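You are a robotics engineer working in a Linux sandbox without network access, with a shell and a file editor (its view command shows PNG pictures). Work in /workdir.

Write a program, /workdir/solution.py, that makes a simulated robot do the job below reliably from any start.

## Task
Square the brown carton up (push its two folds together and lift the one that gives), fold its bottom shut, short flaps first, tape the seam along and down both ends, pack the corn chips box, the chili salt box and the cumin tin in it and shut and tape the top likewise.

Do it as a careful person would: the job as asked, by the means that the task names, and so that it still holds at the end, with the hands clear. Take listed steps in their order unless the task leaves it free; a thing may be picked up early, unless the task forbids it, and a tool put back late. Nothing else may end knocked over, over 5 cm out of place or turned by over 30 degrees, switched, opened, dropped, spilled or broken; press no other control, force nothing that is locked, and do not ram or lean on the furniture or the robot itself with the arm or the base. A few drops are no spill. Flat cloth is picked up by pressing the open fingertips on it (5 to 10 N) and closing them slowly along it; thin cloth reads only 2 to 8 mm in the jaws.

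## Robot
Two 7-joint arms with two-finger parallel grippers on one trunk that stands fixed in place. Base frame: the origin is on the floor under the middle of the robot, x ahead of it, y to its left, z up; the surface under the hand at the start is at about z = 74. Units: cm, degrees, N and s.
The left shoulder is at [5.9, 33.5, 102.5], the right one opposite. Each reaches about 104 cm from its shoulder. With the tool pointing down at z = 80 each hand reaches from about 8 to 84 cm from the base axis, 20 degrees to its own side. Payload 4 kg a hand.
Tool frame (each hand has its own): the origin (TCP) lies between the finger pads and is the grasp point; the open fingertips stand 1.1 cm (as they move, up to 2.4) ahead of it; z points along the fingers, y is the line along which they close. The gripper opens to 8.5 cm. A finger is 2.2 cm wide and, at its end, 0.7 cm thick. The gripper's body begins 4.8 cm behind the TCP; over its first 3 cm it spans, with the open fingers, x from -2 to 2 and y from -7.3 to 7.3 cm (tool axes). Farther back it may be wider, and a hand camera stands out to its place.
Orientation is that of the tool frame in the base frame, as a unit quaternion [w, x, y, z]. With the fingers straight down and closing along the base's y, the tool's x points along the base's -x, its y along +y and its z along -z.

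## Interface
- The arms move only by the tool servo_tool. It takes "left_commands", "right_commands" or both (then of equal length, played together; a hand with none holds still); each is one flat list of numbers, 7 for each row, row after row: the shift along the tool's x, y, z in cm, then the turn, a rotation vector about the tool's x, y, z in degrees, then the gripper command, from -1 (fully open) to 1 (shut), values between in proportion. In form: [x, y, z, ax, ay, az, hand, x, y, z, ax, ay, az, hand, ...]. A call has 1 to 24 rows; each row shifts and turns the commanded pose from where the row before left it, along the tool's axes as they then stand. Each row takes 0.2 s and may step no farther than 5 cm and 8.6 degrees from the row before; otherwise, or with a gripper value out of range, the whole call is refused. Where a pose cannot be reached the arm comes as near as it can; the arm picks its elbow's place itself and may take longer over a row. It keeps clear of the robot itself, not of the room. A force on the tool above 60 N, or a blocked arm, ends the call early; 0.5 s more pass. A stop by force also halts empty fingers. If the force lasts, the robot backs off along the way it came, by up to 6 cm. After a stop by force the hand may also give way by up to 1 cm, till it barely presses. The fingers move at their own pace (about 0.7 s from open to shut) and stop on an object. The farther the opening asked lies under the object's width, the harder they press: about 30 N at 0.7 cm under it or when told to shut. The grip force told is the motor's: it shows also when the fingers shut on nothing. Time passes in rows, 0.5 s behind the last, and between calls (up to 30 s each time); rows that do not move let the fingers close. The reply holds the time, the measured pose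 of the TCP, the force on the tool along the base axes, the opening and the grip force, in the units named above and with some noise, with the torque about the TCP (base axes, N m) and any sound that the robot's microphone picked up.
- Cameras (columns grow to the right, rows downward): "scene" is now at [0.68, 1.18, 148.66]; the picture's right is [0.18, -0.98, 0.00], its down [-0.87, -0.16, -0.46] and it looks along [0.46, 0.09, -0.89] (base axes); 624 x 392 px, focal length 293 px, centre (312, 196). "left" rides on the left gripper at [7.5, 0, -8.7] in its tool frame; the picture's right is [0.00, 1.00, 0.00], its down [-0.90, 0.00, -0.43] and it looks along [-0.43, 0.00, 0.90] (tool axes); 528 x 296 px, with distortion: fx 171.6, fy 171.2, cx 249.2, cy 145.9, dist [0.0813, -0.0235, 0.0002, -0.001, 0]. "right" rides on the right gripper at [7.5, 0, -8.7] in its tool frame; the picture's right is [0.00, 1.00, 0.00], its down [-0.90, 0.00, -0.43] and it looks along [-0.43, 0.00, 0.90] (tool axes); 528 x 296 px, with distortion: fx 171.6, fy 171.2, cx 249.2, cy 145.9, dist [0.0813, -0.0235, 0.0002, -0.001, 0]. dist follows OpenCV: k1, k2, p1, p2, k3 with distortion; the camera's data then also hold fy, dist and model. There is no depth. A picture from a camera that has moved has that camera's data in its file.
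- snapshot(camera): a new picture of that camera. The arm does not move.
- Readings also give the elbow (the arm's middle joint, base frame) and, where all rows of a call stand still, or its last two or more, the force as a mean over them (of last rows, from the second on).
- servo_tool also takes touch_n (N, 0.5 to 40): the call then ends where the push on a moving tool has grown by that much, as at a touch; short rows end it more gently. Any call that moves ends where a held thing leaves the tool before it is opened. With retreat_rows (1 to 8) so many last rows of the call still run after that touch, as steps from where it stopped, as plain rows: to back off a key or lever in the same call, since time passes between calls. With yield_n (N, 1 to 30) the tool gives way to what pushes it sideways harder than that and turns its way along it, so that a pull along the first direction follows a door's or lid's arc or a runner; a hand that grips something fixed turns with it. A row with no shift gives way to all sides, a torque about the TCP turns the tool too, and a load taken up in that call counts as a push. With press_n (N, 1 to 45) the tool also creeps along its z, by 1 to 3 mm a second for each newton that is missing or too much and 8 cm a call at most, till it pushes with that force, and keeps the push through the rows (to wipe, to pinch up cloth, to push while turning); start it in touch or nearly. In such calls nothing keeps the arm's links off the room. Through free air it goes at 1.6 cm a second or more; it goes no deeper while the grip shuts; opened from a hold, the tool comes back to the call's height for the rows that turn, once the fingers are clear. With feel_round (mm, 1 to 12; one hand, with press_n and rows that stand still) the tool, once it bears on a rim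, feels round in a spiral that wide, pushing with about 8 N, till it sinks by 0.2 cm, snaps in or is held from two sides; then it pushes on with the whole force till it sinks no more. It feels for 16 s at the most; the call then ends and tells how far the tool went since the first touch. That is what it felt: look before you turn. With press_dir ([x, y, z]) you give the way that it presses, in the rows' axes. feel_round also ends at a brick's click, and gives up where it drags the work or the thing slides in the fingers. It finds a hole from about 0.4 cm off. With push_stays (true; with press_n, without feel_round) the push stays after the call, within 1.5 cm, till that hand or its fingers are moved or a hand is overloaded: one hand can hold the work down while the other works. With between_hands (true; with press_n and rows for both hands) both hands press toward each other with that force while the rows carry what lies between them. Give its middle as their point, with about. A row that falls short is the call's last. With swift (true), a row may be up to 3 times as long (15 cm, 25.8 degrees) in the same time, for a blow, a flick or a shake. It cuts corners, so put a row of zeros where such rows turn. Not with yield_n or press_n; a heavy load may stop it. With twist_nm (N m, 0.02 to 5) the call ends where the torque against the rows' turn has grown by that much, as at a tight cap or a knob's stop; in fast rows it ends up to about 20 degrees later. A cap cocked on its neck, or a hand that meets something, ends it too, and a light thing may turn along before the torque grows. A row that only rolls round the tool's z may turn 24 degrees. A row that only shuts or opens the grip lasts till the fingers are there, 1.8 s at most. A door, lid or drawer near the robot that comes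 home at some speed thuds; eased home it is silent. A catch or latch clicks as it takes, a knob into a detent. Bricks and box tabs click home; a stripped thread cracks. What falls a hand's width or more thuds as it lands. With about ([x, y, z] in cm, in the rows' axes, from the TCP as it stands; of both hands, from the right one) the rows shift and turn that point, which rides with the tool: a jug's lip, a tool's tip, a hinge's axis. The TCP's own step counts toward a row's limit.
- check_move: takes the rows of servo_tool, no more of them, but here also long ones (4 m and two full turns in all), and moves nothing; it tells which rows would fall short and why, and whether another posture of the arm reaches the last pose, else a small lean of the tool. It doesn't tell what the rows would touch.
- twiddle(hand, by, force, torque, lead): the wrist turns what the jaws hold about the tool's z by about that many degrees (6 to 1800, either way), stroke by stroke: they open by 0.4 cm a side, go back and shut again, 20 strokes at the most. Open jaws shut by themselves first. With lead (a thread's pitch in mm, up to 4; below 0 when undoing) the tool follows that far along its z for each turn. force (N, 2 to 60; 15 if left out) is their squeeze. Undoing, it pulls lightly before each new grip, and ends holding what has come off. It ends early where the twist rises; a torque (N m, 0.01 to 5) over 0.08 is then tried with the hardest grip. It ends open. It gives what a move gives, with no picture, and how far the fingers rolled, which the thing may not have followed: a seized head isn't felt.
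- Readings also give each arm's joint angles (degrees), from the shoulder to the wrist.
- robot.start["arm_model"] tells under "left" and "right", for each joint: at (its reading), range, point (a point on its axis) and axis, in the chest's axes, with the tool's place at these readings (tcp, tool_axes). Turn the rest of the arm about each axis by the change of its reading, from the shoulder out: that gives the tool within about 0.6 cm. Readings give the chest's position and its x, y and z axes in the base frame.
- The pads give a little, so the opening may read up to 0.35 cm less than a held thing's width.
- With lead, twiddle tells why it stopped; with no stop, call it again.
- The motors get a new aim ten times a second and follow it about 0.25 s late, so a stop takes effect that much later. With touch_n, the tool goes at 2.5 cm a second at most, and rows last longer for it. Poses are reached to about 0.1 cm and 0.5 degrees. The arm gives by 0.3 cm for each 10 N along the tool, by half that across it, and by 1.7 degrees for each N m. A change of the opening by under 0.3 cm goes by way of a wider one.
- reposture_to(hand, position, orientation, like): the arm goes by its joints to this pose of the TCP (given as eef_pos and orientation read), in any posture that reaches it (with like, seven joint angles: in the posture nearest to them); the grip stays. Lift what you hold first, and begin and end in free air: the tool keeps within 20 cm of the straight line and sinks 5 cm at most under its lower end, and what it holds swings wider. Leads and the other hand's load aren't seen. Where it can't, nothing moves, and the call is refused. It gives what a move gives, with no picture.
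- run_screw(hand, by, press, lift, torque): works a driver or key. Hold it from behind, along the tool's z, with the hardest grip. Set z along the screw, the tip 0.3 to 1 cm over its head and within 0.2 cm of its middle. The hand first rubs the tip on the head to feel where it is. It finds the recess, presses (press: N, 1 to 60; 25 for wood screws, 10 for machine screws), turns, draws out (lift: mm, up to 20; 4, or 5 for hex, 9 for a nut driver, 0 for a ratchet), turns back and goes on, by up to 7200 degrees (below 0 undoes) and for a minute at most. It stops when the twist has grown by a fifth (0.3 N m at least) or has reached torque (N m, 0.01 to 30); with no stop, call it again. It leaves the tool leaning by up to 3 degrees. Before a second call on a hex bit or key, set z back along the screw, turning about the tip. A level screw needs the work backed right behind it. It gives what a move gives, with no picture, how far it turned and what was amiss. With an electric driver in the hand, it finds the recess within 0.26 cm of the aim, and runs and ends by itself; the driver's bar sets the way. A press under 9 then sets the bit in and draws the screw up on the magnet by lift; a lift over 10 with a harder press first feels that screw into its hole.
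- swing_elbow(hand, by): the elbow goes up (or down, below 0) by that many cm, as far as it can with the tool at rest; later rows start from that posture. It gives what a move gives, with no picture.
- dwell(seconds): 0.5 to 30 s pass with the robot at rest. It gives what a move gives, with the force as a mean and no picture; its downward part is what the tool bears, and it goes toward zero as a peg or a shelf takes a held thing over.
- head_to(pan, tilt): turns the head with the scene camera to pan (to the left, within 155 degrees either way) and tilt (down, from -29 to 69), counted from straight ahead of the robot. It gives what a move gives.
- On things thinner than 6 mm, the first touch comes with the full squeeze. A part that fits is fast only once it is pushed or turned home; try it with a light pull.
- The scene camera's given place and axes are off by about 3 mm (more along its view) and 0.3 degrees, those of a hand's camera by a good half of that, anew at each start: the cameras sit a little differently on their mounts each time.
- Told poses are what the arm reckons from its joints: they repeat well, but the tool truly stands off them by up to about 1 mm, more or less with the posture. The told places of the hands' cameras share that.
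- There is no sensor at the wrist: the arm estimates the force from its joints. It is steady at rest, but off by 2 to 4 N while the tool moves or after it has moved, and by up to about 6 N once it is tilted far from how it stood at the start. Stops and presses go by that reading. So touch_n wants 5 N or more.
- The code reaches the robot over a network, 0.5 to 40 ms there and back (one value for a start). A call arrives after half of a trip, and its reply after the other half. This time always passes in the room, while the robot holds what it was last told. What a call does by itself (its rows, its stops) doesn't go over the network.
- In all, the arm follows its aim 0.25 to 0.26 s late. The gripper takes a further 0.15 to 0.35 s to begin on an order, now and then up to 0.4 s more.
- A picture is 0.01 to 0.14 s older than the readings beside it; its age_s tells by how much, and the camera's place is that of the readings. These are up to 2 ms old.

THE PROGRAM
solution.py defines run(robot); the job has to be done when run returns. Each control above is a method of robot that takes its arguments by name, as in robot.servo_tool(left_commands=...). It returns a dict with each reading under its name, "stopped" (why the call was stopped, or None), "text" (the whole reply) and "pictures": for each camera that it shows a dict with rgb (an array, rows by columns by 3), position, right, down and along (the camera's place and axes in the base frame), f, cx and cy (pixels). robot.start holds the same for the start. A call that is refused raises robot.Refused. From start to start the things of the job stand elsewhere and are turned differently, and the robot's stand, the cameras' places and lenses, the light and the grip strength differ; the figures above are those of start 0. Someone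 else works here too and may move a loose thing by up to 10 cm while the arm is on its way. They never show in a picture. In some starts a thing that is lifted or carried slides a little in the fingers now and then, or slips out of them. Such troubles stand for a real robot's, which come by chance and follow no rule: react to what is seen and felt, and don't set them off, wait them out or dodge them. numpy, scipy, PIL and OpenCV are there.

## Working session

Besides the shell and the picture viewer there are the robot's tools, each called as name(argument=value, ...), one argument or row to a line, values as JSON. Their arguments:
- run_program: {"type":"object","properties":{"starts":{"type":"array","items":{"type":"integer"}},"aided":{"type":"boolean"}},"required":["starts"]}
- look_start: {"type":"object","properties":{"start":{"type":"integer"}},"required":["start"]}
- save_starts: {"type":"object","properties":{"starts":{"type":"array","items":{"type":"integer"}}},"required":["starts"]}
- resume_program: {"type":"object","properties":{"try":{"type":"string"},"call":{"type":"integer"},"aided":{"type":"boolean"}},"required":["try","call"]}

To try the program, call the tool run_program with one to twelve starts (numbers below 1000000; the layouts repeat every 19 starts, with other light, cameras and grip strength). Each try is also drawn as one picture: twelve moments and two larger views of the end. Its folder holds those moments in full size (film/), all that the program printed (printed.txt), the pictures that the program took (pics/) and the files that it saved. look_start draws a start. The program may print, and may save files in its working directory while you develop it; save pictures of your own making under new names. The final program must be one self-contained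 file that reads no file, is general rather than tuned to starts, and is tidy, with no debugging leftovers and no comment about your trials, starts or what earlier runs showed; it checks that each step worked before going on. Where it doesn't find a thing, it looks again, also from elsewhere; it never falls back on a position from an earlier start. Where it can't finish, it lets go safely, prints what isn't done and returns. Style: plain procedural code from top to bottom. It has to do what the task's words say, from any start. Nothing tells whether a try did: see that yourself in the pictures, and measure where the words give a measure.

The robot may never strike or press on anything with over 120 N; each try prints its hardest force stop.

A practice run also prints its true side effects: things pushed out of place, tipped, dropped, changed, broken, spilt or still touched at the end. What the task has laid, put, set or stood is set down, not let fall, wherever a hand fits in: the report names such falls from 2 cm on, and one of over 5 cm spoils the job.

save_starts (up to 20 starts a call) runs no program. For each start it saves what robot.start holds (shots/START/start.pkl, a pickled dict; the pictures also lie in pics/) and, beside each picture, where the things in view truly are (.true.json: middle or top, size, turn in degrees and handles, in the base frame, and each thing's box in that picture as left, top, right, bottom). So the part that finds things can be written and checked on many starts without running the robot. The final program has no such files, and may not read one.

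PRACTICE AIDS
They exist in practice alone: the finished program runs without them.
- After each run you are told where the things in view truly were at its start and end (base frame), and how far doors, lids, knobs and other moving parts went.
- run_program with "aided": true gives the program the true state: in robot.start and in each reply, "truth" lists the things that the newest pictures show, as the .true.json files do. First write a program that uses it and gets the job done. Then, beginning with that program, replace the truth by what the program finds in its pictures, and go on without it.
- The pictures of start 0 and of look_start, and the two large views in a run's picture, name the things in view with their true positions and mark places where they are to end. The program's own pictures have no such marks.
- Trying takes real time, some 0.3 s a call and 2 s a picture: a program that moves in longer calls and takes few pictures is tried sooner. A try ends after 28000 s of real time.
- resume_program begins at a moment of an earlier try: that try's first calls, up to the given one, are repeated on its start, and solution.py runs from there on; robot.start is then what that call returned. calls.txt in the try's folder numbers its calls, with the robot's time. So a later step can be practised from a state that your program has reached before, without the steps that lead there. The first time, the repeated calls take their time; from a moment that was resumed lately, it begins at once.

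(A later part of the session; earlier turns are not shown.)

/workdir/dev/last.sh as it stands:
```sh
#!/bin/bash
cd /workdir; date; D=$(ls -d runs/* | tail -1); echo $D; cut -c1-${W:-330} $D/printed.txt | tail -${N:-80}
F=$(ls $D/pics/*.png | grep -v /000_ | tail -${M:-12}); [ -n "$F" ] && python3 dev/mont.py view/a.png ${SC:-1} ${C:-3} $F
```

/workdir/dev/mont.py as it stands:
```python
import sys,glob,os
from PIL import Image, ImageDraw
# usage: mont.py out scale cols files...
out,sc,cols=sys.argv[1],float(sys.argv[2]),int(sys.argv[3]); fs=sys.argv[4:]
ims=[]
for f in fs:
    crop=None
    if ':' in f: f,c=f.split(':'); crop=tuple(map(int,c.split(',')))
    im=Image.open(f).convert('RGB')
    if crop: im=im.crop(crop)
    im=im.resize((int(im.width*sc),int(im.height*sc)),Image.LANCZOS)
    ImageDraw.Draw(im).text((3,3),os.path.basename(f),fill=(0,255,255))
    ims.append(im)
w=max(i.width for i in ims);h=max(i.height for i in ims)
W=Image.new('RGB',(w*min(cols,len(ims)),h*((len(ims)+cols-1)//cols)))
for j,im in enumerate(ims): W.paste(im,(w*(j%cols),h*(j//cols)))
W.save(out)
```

resume_program(
  try="021_start0",
  call=56,
  aided=true,
)

```text
start 0: the program ran to its end; ended at 150 s after 18 calls; force stops 2, the hardest at 80 N; side effects: none; picture: runs/022_start0/film.png
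truly, at the start (base frame, cm): brown carton middle [39.3, -9.0, 74.2], turned -102.0 degrees; corn chips box middle [27.6, 12.2, 76.0], turned -76.0 degrees; brown carton inside top [35.0, -8.1, 81.8], turned -102.0 degrees; chili salt box middle [40.7, 17.2, 75.8], turned 5.0 degrees; cumin tin middle [50.2, 10.6, 75.9], turned -141.0 degrees; brown carton back top flap middle [44.9, -25.5, 75.1], turned to 0.0 degrees (shut 90.0, open 0.0); brown carton back wall middle [36.2, -23.7, 75.1], turned to 178.0 degrees (shut 90.0, open 0.0); brown carton front top flap middle [48.0, -10.9, 74.2], turned to 0.0 degrees (shut 90.0, open 0.0); brown carton left top flap middle [48.4, -7.4, 74.8], turned to 0.0 degrees (shut 90.0, open 0.0); brown carton left wall middle [40.1, -5.6, 74.8], turned to 2.0 degrees (shut 90.0, open 0.0); brown carton back bottom flap middle [27.5, -21.8, 75.1], turned to 0.0 degrees (shut 90.0, open 0.0); brown carton front bottom flap middle [30.7, -7.2, 74.2], turned to 0.0 degrees (shut 90.0, open 0.0); red tape gun middle [47.4, -52.3, 76.9], turned 25.0 degrees; carton leaflet middle [75.8, -6.7, 87.3], turned -99.0 degrees; brown carton left bottom flap middle [31.8, -3.8, 74.8], turned to 0.0 degrees (shut 90.0, open 0.0)
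truly, at the end (base frame, cm): brown carton middle [36.2, -20.2, 86.6], turned -89.0 degrees; corn chips box middle [27.6, 12.2, 76.0], turned -76.0 degrees; brown carton inside top [43.8, -20.1, 91.1], turned -89.0 degrees; chili salt box middle [40.7, 17.2, 75.8], turned 5.0 degrees; cumin tin middle [50.2, 10.6, 75.9], turned -141.0 degrees; brown carton left bottom flap middle [43.4, -12.0, 94.3], turned to 38.5 degrees (shut 90.0, open 0.0); brown carton right bottom flap middle [44.3, -29.6, 94.3], turned to 39.4 degrees (shut 90.0, open 0.0); brown carton front bottom flap middle [35.2, -20.3, 95.4], turned to -14.0 degrees (shut 90.0, open 0.0); brown carton back bottom flap middle [52.4, -21.4, 95.4], turned to -14.1 degrees (shut 90.0, open 0.0); brown carton left wall middle [43.6, -9.7, 86.6], turned to 83.8 degrees (shut 90.0, open 0.0); brown carton right wall middle [44.1, -32.0, 86.6], turned to 83.8 degrees (shut 90.0, open 0.0); brown carton back wall middle [51.5, -21.5, 86.6], turned to 96.2 degrees (shut 90.0, open 0.0); brown carton left top flap middle [43.6, -9.7, 78.2], turned to 0.0 degrees (shut 90.0, open 0.0); brown carton right top flap middle [44.1, -32.0, 78.2], turned to -0.0 degrees (shut 90.0, open 0.0); brown carton front top flap middle [36.3, -20.2, 77.8], turned to 1.7 degrees (shut 90.0, open 0.0); brown carton back top flap middle [51.5, -21.5, 77.8], turned to -0.7 degrees (shut 90.0, open 0.0)
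truly, parts that move: brown carton back top flap turns from 90 (shut) to 0 (open) degrees: 0 at the start, -2.2 to 3.4 on the way, -0.7 at the end; brown carton back wall turns from 90 (shut) to 0 (open) degrees: 178 at the start, 90.2 to 178 on the way, 96.2 at the end; brown carton front top flap turns from 90 (shut) to 0 (open) degrees: 0 at the start, -1.6 to 6.1 on the way, 1.7 at the end; brown carton left top flap turns from 90 (shut) to 0 (open) degrees: 0 at the start, 0 to 0 on the way, 0 at the end; brown carton left wall turns from 90 (shut) to 0 (open) degrees: 2 at the start, 2 to 89.9 on the way, 83.8 at the end; brown carton back bottom flap turns from 90 (shut) to 0 (open) degrees: 0 at the start, -30.6 to 0 on the way, -14.1 at the end; brown carton front bottom flap turns from 90 (shut) to 0 (open) degrees: 0 at the start, -27.4 to 0.2 on the way, -14 at the end; brown carton left bottom flap turns from 90 (shut) to 0 (open) degrees: 0 at the start, 0 to 74.1 on the way, 38.5 at the end
 30.   80. -130.] None []
by t125.0 c [36.3, -19.4, 86.6] yaw -91.0 tilt 90 | bF0 bK0 bL0 bR1 tF0 tK0 tL0 tR-0 wK93 wL87 wR87 | FL [ 0.5 -0.6 -0.8] FR [ 1.6  0.4 -1.3]
15 t126.3 c [36.6, -18.6, 86.7] yaw -91.0 tilt 90 | bF-0 bK-0 bL6 bR7 tF0 tK0 tL0 tR-0 wK113 wL67 wR67 | FL [ 0.   3.4 -1.7] FR [ 1.4 -1.5 -1.9]
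30 t127.3 c [36.7, -18.5, 86.6] yaw -91.0 tilt 90 | bF-6 bK-6 bL18 bR19 tF0 tK0 tL0 tR-0 wK115 wL65 wR65 | FL [-0.6  8.1  2.5] FR [ 2.7 -9.   4.3]
45 t128.2 c [36.7, -18.5, 86.6] yaw -91.0 tilt 90 | bF-12 bK-13 bL31 bR32 tF0 tK0 tL0 tR-0 wK115 wL65 wR65 | FL [-1.6 11.   7. ] FR [ 2.2 -9.7  9. ]
60 t129.2 c [36.7, -18.5, 86.6] yaw -91.0 tilt 90 | bF-21 bK-23 bL45 bR47 tF-0 tK0 tL0 tR-0 wK114 wL66 wR66 | FL [-1.8 11.3 11.5] FR [ 4.  -9.6 14.4]
held t141.7 c [36.7, -18.5, 86.6] yaw -91.0 tilt 90 | bF-22 bK-24 bL47 bR50 tF0 tK0 tL0 tR-0 wK114 wL66 wR66 | FL [-0.6  7.7 10.2] FR [ 3.5 -7.1 12.2]
  !! stopped in row 6 (right hand): the force on the tool passed its limit at 72 N (the readings are from after the stop); the commanded pose is now the measured one
120 t143.5 c [37.1, -19.5, 86.6] yaw -89.0 tilt 90 | bF-22 bK-24 bL57 bR59 tF-2 tK3 tL0 tR-0 wK106 wL74 wR74 | FL [1.1 5.  5.1] FR [-0.6 -6.8  7.9]
  !! stopped in row 6 (right hand): the force on the tool passed its limit at 80 N (the readings are from after the stop); the commanded pose is now the measured one
105 t145.2 c [37.0, -20.1, 86.6] yaw -88.0 tilt 90 | bF-19 bK-20 bL65 bR67 tF-0 tK2 tL0 tR-0 wK100 wL80 wR80 | FL [1.7 4.  3.1] FR [ 0.8 -2.   4.4]
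90 t146.6 c [36.3, -20.1, 86.6] yaw -88.0 tilt 90 | bF-27 bK-31 bL74 bR75 tF5 tK-2 tL0 tR-0 wK99 wL81 wR81 | FL [ 5.4  7.5 23.9] FR [ -3.7 -11.3  34.4]
75 t147.7 c [36.2, -20.1, 86.6] yaw -88.0 tilt 90 | bF-18 bK-21 bL74 bR75 tF6 tK-2 tL0 tR-0 wK97 wL83 wR83 | FL [1.8 3.  3.7] FR [ 0.1 -0.8  4.1]
60 t148.8 c [36.1, -20.3, 86.6] yaw -88.0 tilt 90 | bF-14 bK-14 bL63 bR62 tF5 tK-1 tL0 tR-0 wK96 wL84 wR84 | FL [-0.6  0.5  0.8] FR [ 4.   0.7 -0.8]
off t150.3 c [36.2, -20.2, 86.6] yaw -89.0 tilt 90 | bF-14 bK-14 bL38 bR39 tF2 tK-1 tL0 tR-0 wK96 wL84 wR84 | FL [-0.7  0.3 -0.4] FR [ 0.7 -0.9 -1.1]
 t 150.3 stop None []
    left [ 44.26  -9.21 107.74] err [-0.11 -0.05 -0.36] 0.5 F [-0.7  0.3 -0.4] T [-0.12  0.01 -0.07] w 0.0 23.9 q [  19   40  -53   57   23   86 -139] el [ 32.  25. 135.]
    right [ 39.28 -32.5  107.83] err [-0.02  0.1  -0.29] 0.4 F [ 0.7 -0.9 -1.1] T [ 0.25  0.28 -0.03] w 0.0 24.5 q [ -74   35 -103   98   25   82 -134] el [ 11. -56. 137.]
```

```bash
cd /workdir && W=190 N=44 M=3 C=3 bash dev/last.sh | head -12; tail -3 runs/022*/calls.txt
```

```text
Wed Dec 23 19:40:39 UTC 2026
runs/022_start0
repost left want [   9.   40.  -57.   69.   24.   78. -137.] err 0.0 got [  10.   39.  -55.   69.   22.   78. -136.] None []
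repost right want [ -78.   44. -106.  104.   33.   82. -135.] err 0.0 got [ -79.   40. -103.  103.   30.   80. -130.] None []
by t125.0 c [36.3, -19.4, 86.6] yaw -91.0 tilt 90 | bF0 bK0 bL0 bR1 tF0 tK0 tL0 tR-0 wK93 wL87 wR87 | FL [ 0.5 -0.6 -0.8] FR [ 1.6  0.4 -1.3]
15 t126.3 c [36.6, -18.6, 86.7] yaw -91.0 tilt 90 | bF-0 bK-0 bL6 bR7 tF0 tK0 tL0 tR-0 wK113 wL67 wR67 | FL [ 0.   3.4 -1.7] FR [ 1.4 -1.5 -1.9]
30 t127.3 c [36.7, -18.5, 86.6] yaw -91.0 tilt 90 | bF-6 bK-6 bL18 bR19 tF0 tK0 tL0 tR-0 wK115 wL65 wR65 | FL [-0.6  8.1  2.5] FR [ 2.7 -9.   4.3]
45 t128.2 c [36.7, -18.5, 86.6] yaw -91.0 tilt 90 | bF-12 bK-13 bL31 bR32 tF0 tK0 tL0 tR-0 wK115 wL65 wR65 | FL [-1.6 11.   7. ] FR [ 2.2 -9.7  9. ]
60 t129.2 c [36.7, -18.5, 86.6] yaw -91.0 tilt 90 | bF-21 bK-23 bL45 bR47 tF-0 tK0 tL0 tR-0 wK114 wL66 wR66 | FL [-1.8 11.3 11.5] FR [ 4.  -9.6 14.4]
held t141.7 c [36.7, -18.5, 86.6] yaw -91.0 tilt 90 | bF-22 bK-24 bL47 bR50 tF0 tK0 tL0 tR-0 wK114 wL66 wR66 | FL [-0.6  7.7 10.2] FR [ 3.5 -7.1 12.2]
  !! stopped in row 6 (right hand): the force on the tool passed its limit at 72 N (the readings are from after the stop); the commanded pose is now the measured one
120 t143.5 c [37.1, -19.5, 86.6] yaw -89.0 tilt 90 | bF-22 bK-24 bL57 bR59 tF-2 tK3 tL0 tR-0 wK106 wL74 wR74 | FL [1.1 5.  5.1] FR [-0.6 -6.8  7.9]
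72 148.8 s servo_tool
73 150.3 s servo_tool
74 150.3 s snapshot
```

View /workdir/view/a.png

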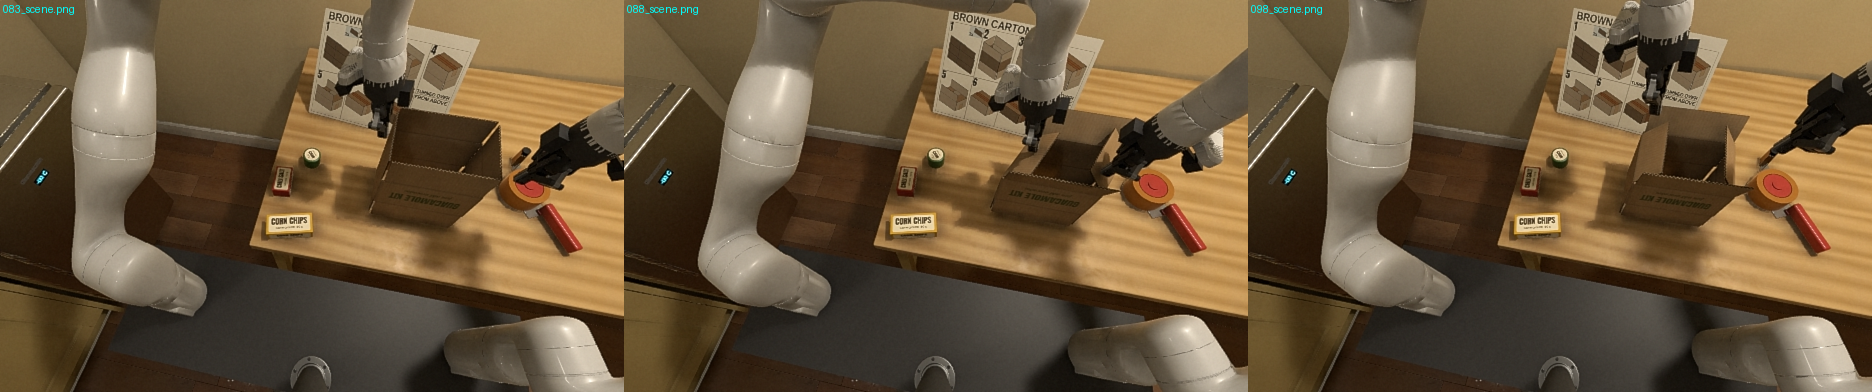

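```bash
cd /workdir; cat dev/lib1.py; cat dev/last.sh
```

```text
import numpy as np, time, json
from scipy.spatial.transform import Rotation as Rot
np.set_printoptions(precision=2, suppress=True, linewidth=200)
class S: pass
HANDS=('left','right')
def quatR(q): return Rot.from_quat([q[1],q[2],q[3],q[0]]).as_matrix()
def Rquat(R):
    q=Rot.from_matrix(R).as_quat(); return [float(q[3]),float(q[0]),float(q[1]),float(q[2])]
def unit(v):
    v=np.asarray(v,float); return v/np.linalg.norm(v)
def rot(axis,deg):
    x,y,z=unit(axis); a=np.radians(deg); K=np.array([[0,-z,y],[z,0,-x],[-y,x,0]])
    return np.eye(3)+np.sin(a)*K+(1-np.cos(a))*K@K
def frame(z,x):
    z=unit(z); x=np.asarray(x,float); x=unit(x-z*(x@z)); return np.column_stack([x,np.cross(z,x),z])
def sind(a): return np.sin(np.radians(a))
def cosd(a): return np.cos(np.radians(a))
X,Y,Z=np.eye(3)
DOWN=frame(-Z,-X)
MODEL={'left': {'at': [-14.03, 28.22, -42.28, 89.91, 19.82, 69.54, 148.12], 'range': [[-175.0, 175.0], [-126.0, 126.0], [-175.0, 175.0], [2.0, 145.0], [-175.0, 175.0], [-117.0, 117.0], [-175.0, 175.0]], 'point': [[6.0, 33.0, -12.84], [5.87, 33.52, 0.0], [15.37, 36.55, 18.54], [24.77, 38.42, 37.28], [41.11, 27.56, 30.22], [49.54, 22.31, 26.53], [49.54, 22.28, 9.78]], 'axis': [[0.0, 0.0, -1.0], [-0.2425, 0.9702, 0.0], [0.4588, 0.1147, 0.8811], [0.3957, 0.8615, -0.3182], [0.7963, -0.4944, -0.3484], [0.5273, 0.8497, -0.0003], [0.0008, -0.0009, -1.0]], 'slides': [False, False, False, False, False, False, False], 'tcp': [49.55, 22.27, -4.42], 'tool_axes': [[-1.0, -0.001, -0.0008], [-0.001, 1.0, -0.0009], [0.0008, -0.0009, -1.0]]}, 'right': {'at': [-23.83, 31.7, -56.92, 90.94, 27.53, 72.38, 142.33], 'range': [[-175.0, 175.0], [-126.0, 126.0], [-175.0, 175.0], [2.0, 145.0], [-175.0, 175.0], [-117.0, 117.0], [-175.0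, 175.0]], 'point': [[6.0, -33.0, -12.84], [5.78, -33.49, 0.0], [15.64, -38.54, 17.9], [25.48, -42.5, 36.08], [40.94, -29.87, 30.09], [48.94, -23.68, 26.91], [48.96, -23.66, 10.16]], 'axis': [[0.0, 0.0, 1.0], [0.4039, 0.9148, 0.0], [-0.4807, 0.2123, -0.8508], [-0.4316, 0.7873, 0.4403], [-0.7553, -0.5823, 0.3007], [-0.6107, 0.7919, -0.0006], [-0.002, -0.0008, 1.0]], 'slides': [False, False, False, False, False, False, False], 'tcp': [48.99, -23.65, -4.04], 'tool_axes': [[-1.0, 0.0006, -0.002], [0.0006, 1.0, 0.0008], [0.002, 0.0008, -1.0]]}}
CHEST=np.array([0,0,102.48])
def fk(h,q,full=False):
    m=MODEL[h]; R=np.eye(3); t=np.zeros(3); P=[];A=[]
    for i in range(7):
        p=np.array(m['point'][i])+CHEST; a=np.array(m['axis'][i])
        P.append(R@p+t); A.append(R@unit(a))
        Ri=rot(a,q[i]-m['at'][i]); t=R@(p-Ri@p)+t; R=R@Ri
    p=R@(np.array(m['tcp'])+CHEST)+t; Rt=R@np.array(m['tool_axes']).T
    return (p,Rt,np.array(P),np.array(A)) if full else (p,Rt)
def ik(h,p,R,q0,elbow=None,n=60):
    q=np.array(q0,float); lo,hi=np.array(MODEL[h]['range']).T
    for it in range(n):
        pc,Rc,P,A=fk(h,q,True)
        e=np.r_[p-pc,20*Rot.from_matrix(R@Rc.T).as_rotvec()]
        J=np.vstack([np.cross(A,pc-P).T,20*A.T])
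        Ji=J.T@np.linalg.inv(J@J.T+0.5*np.eye(6))
        dq=Ji@e
        if elbow is not None and it<n-10:
            Je=np.cross(A,P[3]-P).T; Je[:,3:]=0
            N=np.linalg.svd(J)[2][-1]; d=Je@N
            dq=dq+N*np.clip(0.5*d@(elbow-P[3])/(d@d+50),-.2,.2)
        dq*=min(1,0.4/(np.abs(dq).max()+1e-9))
        q=q+np.degrees(dq)
        if np.abs(dq).max()<1e-4: break
    pc,Rc=fk(h,q); err=np.linalg.norm(p-pc)+20*Rot.from_matrix(R@Rc.T).magnitude()
    return q,err
def best_q(h,p,R,elbow=None,seeds=None):
    s=1 if h=='left' else -1
    if elbow is None: elbow=np.array([15,s*60,135])
    lo,hi=np.array(MODEL[h]['range']).T
    q,err=ik(h,p,R,seeds if seeds is not None else MODEL[h]['at'],elbow)
    out=[]
    for qq in (q, q+np.array([0,0,0,0,180,-2*q[5],180])):
        qq=(qq+180)%360-180
        out.append((min((qq-lo).min(),(hi-qq).min()),qq))
    return out,err
def init(robot):
    S.robot=robot; S.last=robot.start
    S.grip={h:float(np.clip(1-2*robot.start[h+'_grip_width']/8.5,-1,1)) for h in HANDS}
    for h in S.grip:
        if robot.start[h+'_gripper_force']>8: S.grip[h]=1.0
        if S.grip[h]<-0.97: S.grip[h]=-1.0
    S.cmd={h:pose(h) for h in HANDS}
def pose(h): return np.array(S.last[h+'_eef_pos'],float), quatR(S.last[h+'_orientation'])
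def force(h): return np.array(S.last[h+'_force'],float)
def joints(h): return np.array(S.last[h+'_joint angles'],float)
def notes():
    return [l[:250] for l in S.last['text'].split('\n') if not l.startswith(('stops so far','left_','right_','time','chest','head','truth')) and 'joints allow' not in l]
def show(tag=''):
    r=S.last
    print(tag,'t',r['time'],'stop',r['stopped'],notes())
    for h in HANDS:
        p,R=pose(h); print('   ',h,p,'err',p-S.cmd[h][0],round(np.degrees(Rot.from_matrix(R.T@S.cmd[h][1]).magnitude()),1),'F',force(h),'T',np.array(r[h+'_torque']),'w',r[h+'_grip_width'],r[h+'_gripper_force'],'q',np.round(joints(h)).astype(int),'el',np.round(r[h+'_elbow']))
def go(left=None,right=None,step=4.0,turn=7.0,hold=0,**kw):
    ways={h:w for h,w in(('left',left),('right',right)) if w is not None}
    n=max(len(w) for w in ways.values())
    cur={h:S.cmd[h] for h in ways}
    path={h:[] for h in ways}
    for i in range(n):
        tg={}; k=1
        for h,w in ways.items():
            p,R,g=(tuple(w[min(i,len(w)-1)])+(None,None))[:3]
            p=cur[h][0] if p is None else np.asarray(p,float); R=cur[h][1] if R is None else R
            if g is not None: S.grip[h]=g
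            rv=Rot.from_matrix(cur[h][1].T@R).as_rotvec()
            k=max(k,int(np.ceil(np.linalg.norm(p-cur[h][0])/step-1e-6)),int(np.ceil(np.degrees(np.linalg.norm(rv))/turn-1e-6)))
            tg[h]=(p,R,rv)
        for h in ways:
            p,R,rv=tg[h]; p0,R0=cur[h]
            for j in range(1,k+1): path[h].append((p0+(p-p0)*j/k,R0@Rot.from_rotvec(rv*j/k).as_matrix(),S.grip[h]))
            cur[h]=(p,R)
    for h in ways: path[h]+= [path[h][-1]]*hold
    N=len(next(iter(path.values())))
    for a in range(0,N,24):
        args={}
        for h in ways:
            rows=[]
            for p,R,g in path[h][a:a+24]:
                p0,R0=S.cmd[h]
                rows+=list(R0.T@(p-p0))+list(Rot.from_matrix(R0.T@R).as_rotvec(degrees=True))+[g]
                S.cmd[h]=(p,R)
            args[h+'_commands']=[float(v) for v in rows]
        S.last=S.robot.servo_tool(**args,**kw)
        if S.last['stopped'] or 'out of reach' in S.last['text']:
            print('  !!',(S.last['stopped'] or str(notes()))[:160])
            for h in ways: S.cmd[h]=pose(h)
            break
    return S.last
def repost(h,p,R,elbow=None,flip=None):
    out,err=best_q(h,np.asarray(p,float),R,elbow)
    m,q=max(out,key=lambda o:o[0]) if flip is None else out[flip]
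    S.last=S.robot.reposture_to(hand=h,position=[float(v) for v in p],orientation=Rquat(R),like=[float(v) for v in q])
    S.cmd[h]=(np.asarray(p,float),R)
    print('repost',h,'want',np.round(q),'err',round(err,2),'got',np.round(joints(h)),S.last['stopped'],notes())
def snap(c):
    r=S.robot.snapshot(camera=c); S.shot=r; return r['pictures'][c]
def wait(s):
    S.last=S.robot.dwell(seconds=s)
def T(name,r=None):
    for t in (r or S.last).get('truth',[]):
        if t['name']==name: return t
def carton(tag=''):
    s=[];c=''
    for t in S.last.get('truth',[]):
        n=t['name']
        if n=='brown carton': c=f"c {t['centre']} yaw {t['yaw']} tilt {t['tilt']} |"
        elif 'now' in t:
            w=n.split()[2:]
            s.append((w[1][0]+(w[0][0] if w[0]!='back' else 'k').upper())+f"{t['now']:.0f}")
    print(tag,f"t{S.last['time']}",c,' '.join(sorted(s)),'| FL',force('left'),'FR',force('right'))
def lookat(cam,target,x):
    """tool pose that puts the hand camera at cam, looking at target, tool x roughly along x"""
    C=frame(np.asarray(target,float)-cam,x)
    R=C@rot(Y,25.5)
    return np.asarray(cam,float)-R@np.array([7.5,0,-8.7]),R
def gunframe(m,phi):
    a=-Z*cosd(phi)+m*sind(phi); b=-Z*sind(phi)-m*cosd(phi); return np.column_stack([a,b,np.cross(a,b)])
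def gungrip(al,ga=-19.5,gw=0.0):
    return np.array([ga,3.25,gw]),frame([sind(al),0,-cosd(al)],[cosd(al),0,sind(al)])
#!/bin/bash
cd /workdir; date; D=$(ls -d runs/* | tail -1); echo $D; cut -c1-${W:-330} $D/printed.txt | tail -${N:-80}
F=$(ls $D/pics/*.png | grep -v /000_ | tail -${M:-12}); [ -n "$F" ] && python3 dev/mont.py view/a.png ${SC:-1} ${C:-3} $F
```

```bash
cd /workdir; cat dev/e7.py; echo ------; cat dev/e10.py; echo ------; cat dev/e11.py; ls runs
```

```text
def run(robot):
    init(robot)
    c=np.array([39.3,-9.0,74]); a=np.radians(-102); u=np.array([np.cos(a),np.sin(a),0]); v=np.cross(Z,u)
    A=c-11*u; B=c+11*u
    def stop(s,tl,h=0.15):
        R=frame(-Z*cosd(tl)+u*sind(tl),-u)
        return (A+s*u+(h+2.2*sind(tl))*Z-R@np.array([-1.1,0,1.1]),R,-1)
    tl=14
    RR=frame(-Z*cosd(tl)-u*sind(tl),-v); o=RR[:,1]*np.sign(RR[:,1]@u)
    def tip(p): return (p-RR[:,2]*1.1-o*4.25,RR,-1)
    def hook(s,th,down=0):
        C=B+s*u+u*(15*cosd(th)+0.3)+Z*(15*sind(th)+0.75-down)
        return tip(C+RR[:,2]*8.5*np.tan(np.radians(tl)))
    hr=.5
    def arc(s,th,d): return tip(B+u*(s+15*cosd(th)-d)+Z*(hr+15*sind(th)-min(1.3,max(0,th-8)/25)))
    go(left=[stop(-1.5,4,3),stop(-1.5,4)],right=[tip(c+27.5*u+3*Z),arc(0,0,-1.5)],step=2)
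    go(left=[stop(.7,4)],right=[arc(0,0,.7)],step=0.4); carton('touch')
    go(left=[stop(.7,4),stop(2.2,4)],right=[arc(0,4,.7),arc(0,4,2.2)],step=0.2,hold=2); carton('squeeze')
    for th,d in [(10,2.0),(15,1.4),(20,.9),(30,.5)]:
        go(left=[stop(d,4)],right=[arc(0,th,d)],step=0.5); carton(f'th {th}')
    for s,th,tt in [(0,40,8),(2,50,12),(6,60,18),(10,70,25),(13,80,32),(14,90,36),(14,98,36)]:
        go(left=[stop(s,tt)],right=[arc(s,th,0)],step=0.8,turn=3); carton(f'th {th}')
        if S.last['stopped']: return
    snap('scene'); show()
    for dn in(0,.2,.4,.6):
        go(right=[hook(s,100,dn)],step=.3,hold=2); carton('press')
        if force('right')[2]>5: break
    go(left=[stop(s-3,36,1),stop(s-6,20,22)],step=2); carton('left off'); snap('scene')
    for th in(110,120,130,140,148,155):
        go(right=[hook(s,th-4,dn),hook(s,th,dn)],step=.8); carton(f'{th}')
    snap('scene')
    for th in(140,130,120,110,100,90):
        go(right=[hook(s,th+5,dn-.3),hook(s,th,dn-.3 if th>105 else -.6)],step=.8); carton(f'{th}')
    p,R,_=hook(s,90,-6)
    go(right=[(p+3*u,R)],step=1); carton('off'); wait(3); carton('off')
    snap('scene')
------
def run(robot):
    init(robot)
    c=np.array([36.9,-19.9,81.85]); a=np.radians(-102); u=np.array([np.cos(a),np.sin(a),0]); v=np.cross(Z,u)
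    be=35; g=-0.41
    def hand(s,c,psi,gap):
        e=cosd(psi)*Z+sind(psi)*v
        R=frame(-s*u*cosd(be)-sind(be)*e,e)
        return (c+s*u*(11.4+gap)-R@np.array([1.1,0,1.8]),R,g)
    def both(c,psi,gap): return dict(left=[hand(-1,c,psi,gap)],right=[hand(1,c,psi,gap)])
    p0=-15
    repost('left',*hand(-1,c+10*Z,p0,4)[:2]); repost('right',*hand(1,c+10*Z,p0,4)[:2])
    go(**both(c,p0,1.5),step=2); show('by'); carton()
    for gap in(.3,0,-.2,-.4,-.6):
        go(**both(c,p0,gap),step=.4,hold=2); carton(f'{gap}')
        if (force('right')-force('left'))@u/2>11: break
    snap('scene')
    for a in(0,15,30,45,60,75,90):
        cc=c*[1,1,0]+Z*(74+12.6*sind(a)+7.9*cosd(a)+1.0)+v*a/90*5
        go(**both(cc,p0+a,gap),step=1,turn=4); carton(f'a {a}')
        if S.last['stopped']: return
    show(); snap('scene')
    go(**both(cc-Z*1.0,p0+a,gap),step=.3,hold=2); carton('down')
    go(**both(cc-Z*1.0,p0+a,3),step=.6,hold=2); carton('off'); snap('scene')
    for t in S.last['truth']: print(t['name'],t.get('centre'),t.get('pivot'),t.get('axis'))
------
def run(robot):
    init(robot)
    c=np.array([41.9,-20.9,91.3]); a=np.radians(-102.5); u=np.array([np.cos(a),np.sin(a),0]); v=np.cross(Z,u)
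    def push(s,ang,r=5.5,tl=12):
        R=frame(-Z*cosd(tl)-s*u*sind(tl),s*u)
        p=c+s*u*(11.2-r*sind(ang)+.2*cosd(ang))+Z*(r*cosd(ang)+.2*sind(ang))
        return p,R
    def hand(s,p,R,x=-1.1): return (p-R@np.array([x,0,2.4]),R,1)
    pl,Rl=pose('left'); pr,Rr=pose('right')
    go(left=[(pl-3*u+3*Z,Rl),(pl-5*u+15*Z,Rl)],right=[(pr+3*u+3*Z,Rr),(pr+5*u+15*Z,Rr)],step=2)
    for h,s in(('left',-1),('right',1)):
        p,R=push(s,0); repost(h,*hand(s,p+s*u*4+5*Z,R)[:2])
    def both(ang,off=0):
        o={}
        for h,s in(('left',-1),('right',1)):
            p,R=push(s,ang); o[h]=[hand(s,p+s*u*off+Z*(max(0,ang-100)/35*1.6),R)]
        return o
    go(**both(0,2),step=2,hold=3); carton('by'); snap('scene')
    for ang in(15,30,45,60,75,90,105,120,130,138):
        go(**both(ang),step=1); carton(f'{ang}')
        if S.last['stopped'] or force('left')[2]>10: break
    snap('scene'); wait(12); carton('held')
    for an in(120,105,90,75,60):
        go(**both(an),step=.7); carton(f'{an}')
    go(left=[(pose('left')[0]+12*Z-4*u,)],right=[(pose('right')[0]+12*Z+4*u,)]); carton('off'); snap('scene'); show()
002_start0
003_start0
004_start0
005_start0
006_start0
007_start0
008_start0
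009_start0
010_start0
011_start0
012_start0
013_start0
014_start0
015_start0
016_start0
017_start0
018_start0
019_start0
020_start0
021_start0
022_start0
```

```bash
cd /workdir; cat dev/e5.py; echo -----; cat dev/e6.py; ls runs/00[6-9]*/pics runs/01[0-2]*/pics view
```

```text
def run(robot):
    init(robot)
    t=T('red tape gun'); a=np.radians(t['yaw']); ga=np.array([np.cos(a),np.sin(a),0]); gb=np.cross(Z,ga)
    G0=np.column_stack([ga,gb,Z]); o=np.array(t['centre'])+14.15*ga-5.05*gb
    g,Rg=gungrip(40,-19.0,0.3)
    def hand(o,G): return (o+G@g,G@Rg)
    p,R=hand(o,G0)
    repost('right',p+15*Z,R)
    go(right=[(p+6*Z,R,-0.3),(p,R)],step=2); show('at'); snap('right')
    go(right=[(None,None,1)],hold=5); show('grip'); snap('right')
    go(right=[(p+10*Z,R)],step=1.5,hold=3); show('lift'); print(T('red tape gun')); snap('right')
    m=np.array([cosd(205),sind(205),0])
    o1=np.array([50,-25,92])
    go(right=[hand(o1,gunframe(m,-25))],step=2.5,turn=5,hold=3); show('up'); print(T('red tape gun')); snap('right')
    G=gunframe(m,-25)
    print('want centre',o1+G@np.array([-14.15,5.05,0]))
    snap('scene')
    side=-G[:,2]
    print('w',G[:,2])
    p,R=lookat(o1+side*19+2*Z,o1+2*Z,Z); repost('left',p,R); show('look'); snap('left')
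    p,R=lookat(o1+side*13-m*13+2*Z,o1+2*Z,Z); go(left=[(p,R)]); show('look'); snap('left')
-----
def run(robot):
    init(robot)
    g,Rg=gungrip(44,-19.0,0.3)
    def hand(o,G): return (o+G@g,G@Rg)
    def names(): print([ (t['name'],{k:v for k,v in t.items() if k not in('name','box','size','handles')}) for t in S.last['truth'] if 'tape' in t['name']])
    u=np.array([cosd(-102),sind(-102),0]); v=np.cross(Z,u); c=np.array([39.3,-9,74])
    for (o,m,L,ph,F) in ((c+20*u+8*v+2.5*Z,np.array([cosd(220),sind(220),0]),6,-10,16),(c-3.5*u+4*v+2.2*Z,-v,12,10,12),(c+8*u-12*v+2.5*Z,u,10,25,12)):
        G=gunframe(m,ph)
        go(right=[hand(o+6*Z,G)],step=2.5,turn=5,hold=2)
        go(right=[hand(o+0.5*Z,G)],step=1,hold=2)
        for d in(0,.3,.6,.9,1.2,1.5):
            go(right=[hand(o-d*Z,G)],step=.3,hold=3); print(d,force('right'),notes())
            if force('right')[2]>F: break
        names(); wait(1.5)
        for s in (L/3,2*L/3,L):
            go(right=[hand(o-d*Z+s*m,G)],step=.4); print(s,force('right'),notes())
        go(right=[hand(o+4*Z+(s+1)*m,G)],step=.7,hold=2); print('up',force('right'),notes())
        snap('scene'); names(); snap('right')
runs/006_start0/pics:
044_scene.json
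044_scene.png
049_right.json
049_right.png
052_right.json
052_right.png
054_right.json
054_right.png
057_right.json
057_right.png
058_scene.json
058_scene.png

runs/007_start0/pics:
053_scene.json
053_scene.png
056_scene.json
056_scene.png
060_scene.json
060_scene.png
071_scene.json
071_scene.png

runs/008_start0/pics:
053_scene.json
053_scene.png
056_scene.json
056_scene.png
060_scene.json
060_scene.png
071_scene.json
071_scene.png

runs/009_start0/pics:
000_left.json
000_left.png
000_right.json
000_right.png
000_scene.json
000_scene.png
004_right.json
004_right.png
006_right.json
006_right.png
008_right.json
008_right.png
013_right.json
013_right.png
014_scene.json
014_scene.png

runs/010_start0/pics:
015_scene.json
015_scene.png
019_left.json
019_left.png
021_left.json
021_left.png
025_left.json
025_left.png
028_left.json
028_left.png
033_left.json
033_left.png
034_scene.json
034_scene.png
041_left.json
041_left.png
044_left.json
044_left.png
048_left.json
048_left.png
049_scene.json
049_scene.png

runs/011_start0/pics:
016_scene.json
016_scene.png
021_left.json
021_left.png
025_left.json
025_left.png
028_left.json
028_left.png
033_left.json
033_left.png
034_scene.json
034_scene.png
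041_left.json
041_left.png
044_left.json
044_left.png
049_left.json
049_left.png
050_scene.json
050_scene.png

runs/012_start0/pics:
016_scene.json
016_scene.png
032_scene.json
032_scene.png
033_right.json
033_right.png
049_scene.json
049_scene.png
050_right.json
050_right.png
068_scene.json
068_scene.png
069_right.json
069_right.png

view:
a.png
all0.png
all1.png
b.png
lay.png
```

```bash
cd /workdir; python3 dev/mont.py view/a.png 1.5 2 runs/010_start0/pics/019_left.png runs/010_start0/pics/021_left.png runs/010_start0/pics/025_left.png runs/010_start0/pics/033_left.png runs/011_start0/pics/021_left.png runs/011_start0/pics/028_left.png; ls runs/012_start0/ runs/012_start0/film
```

```text
runs/012_start0/:
calls.txt
film
film.png
pics
printed.txt
solution.py

runs/012_start0/film:
00_17s.png
01_17s.png
02_29s.png
03_34s.png
04_43s.png
05_49s.png
06_61s.png
07_61s.png
08_74s.png
09_81s.png
10_88s.png
11_88s.png
```

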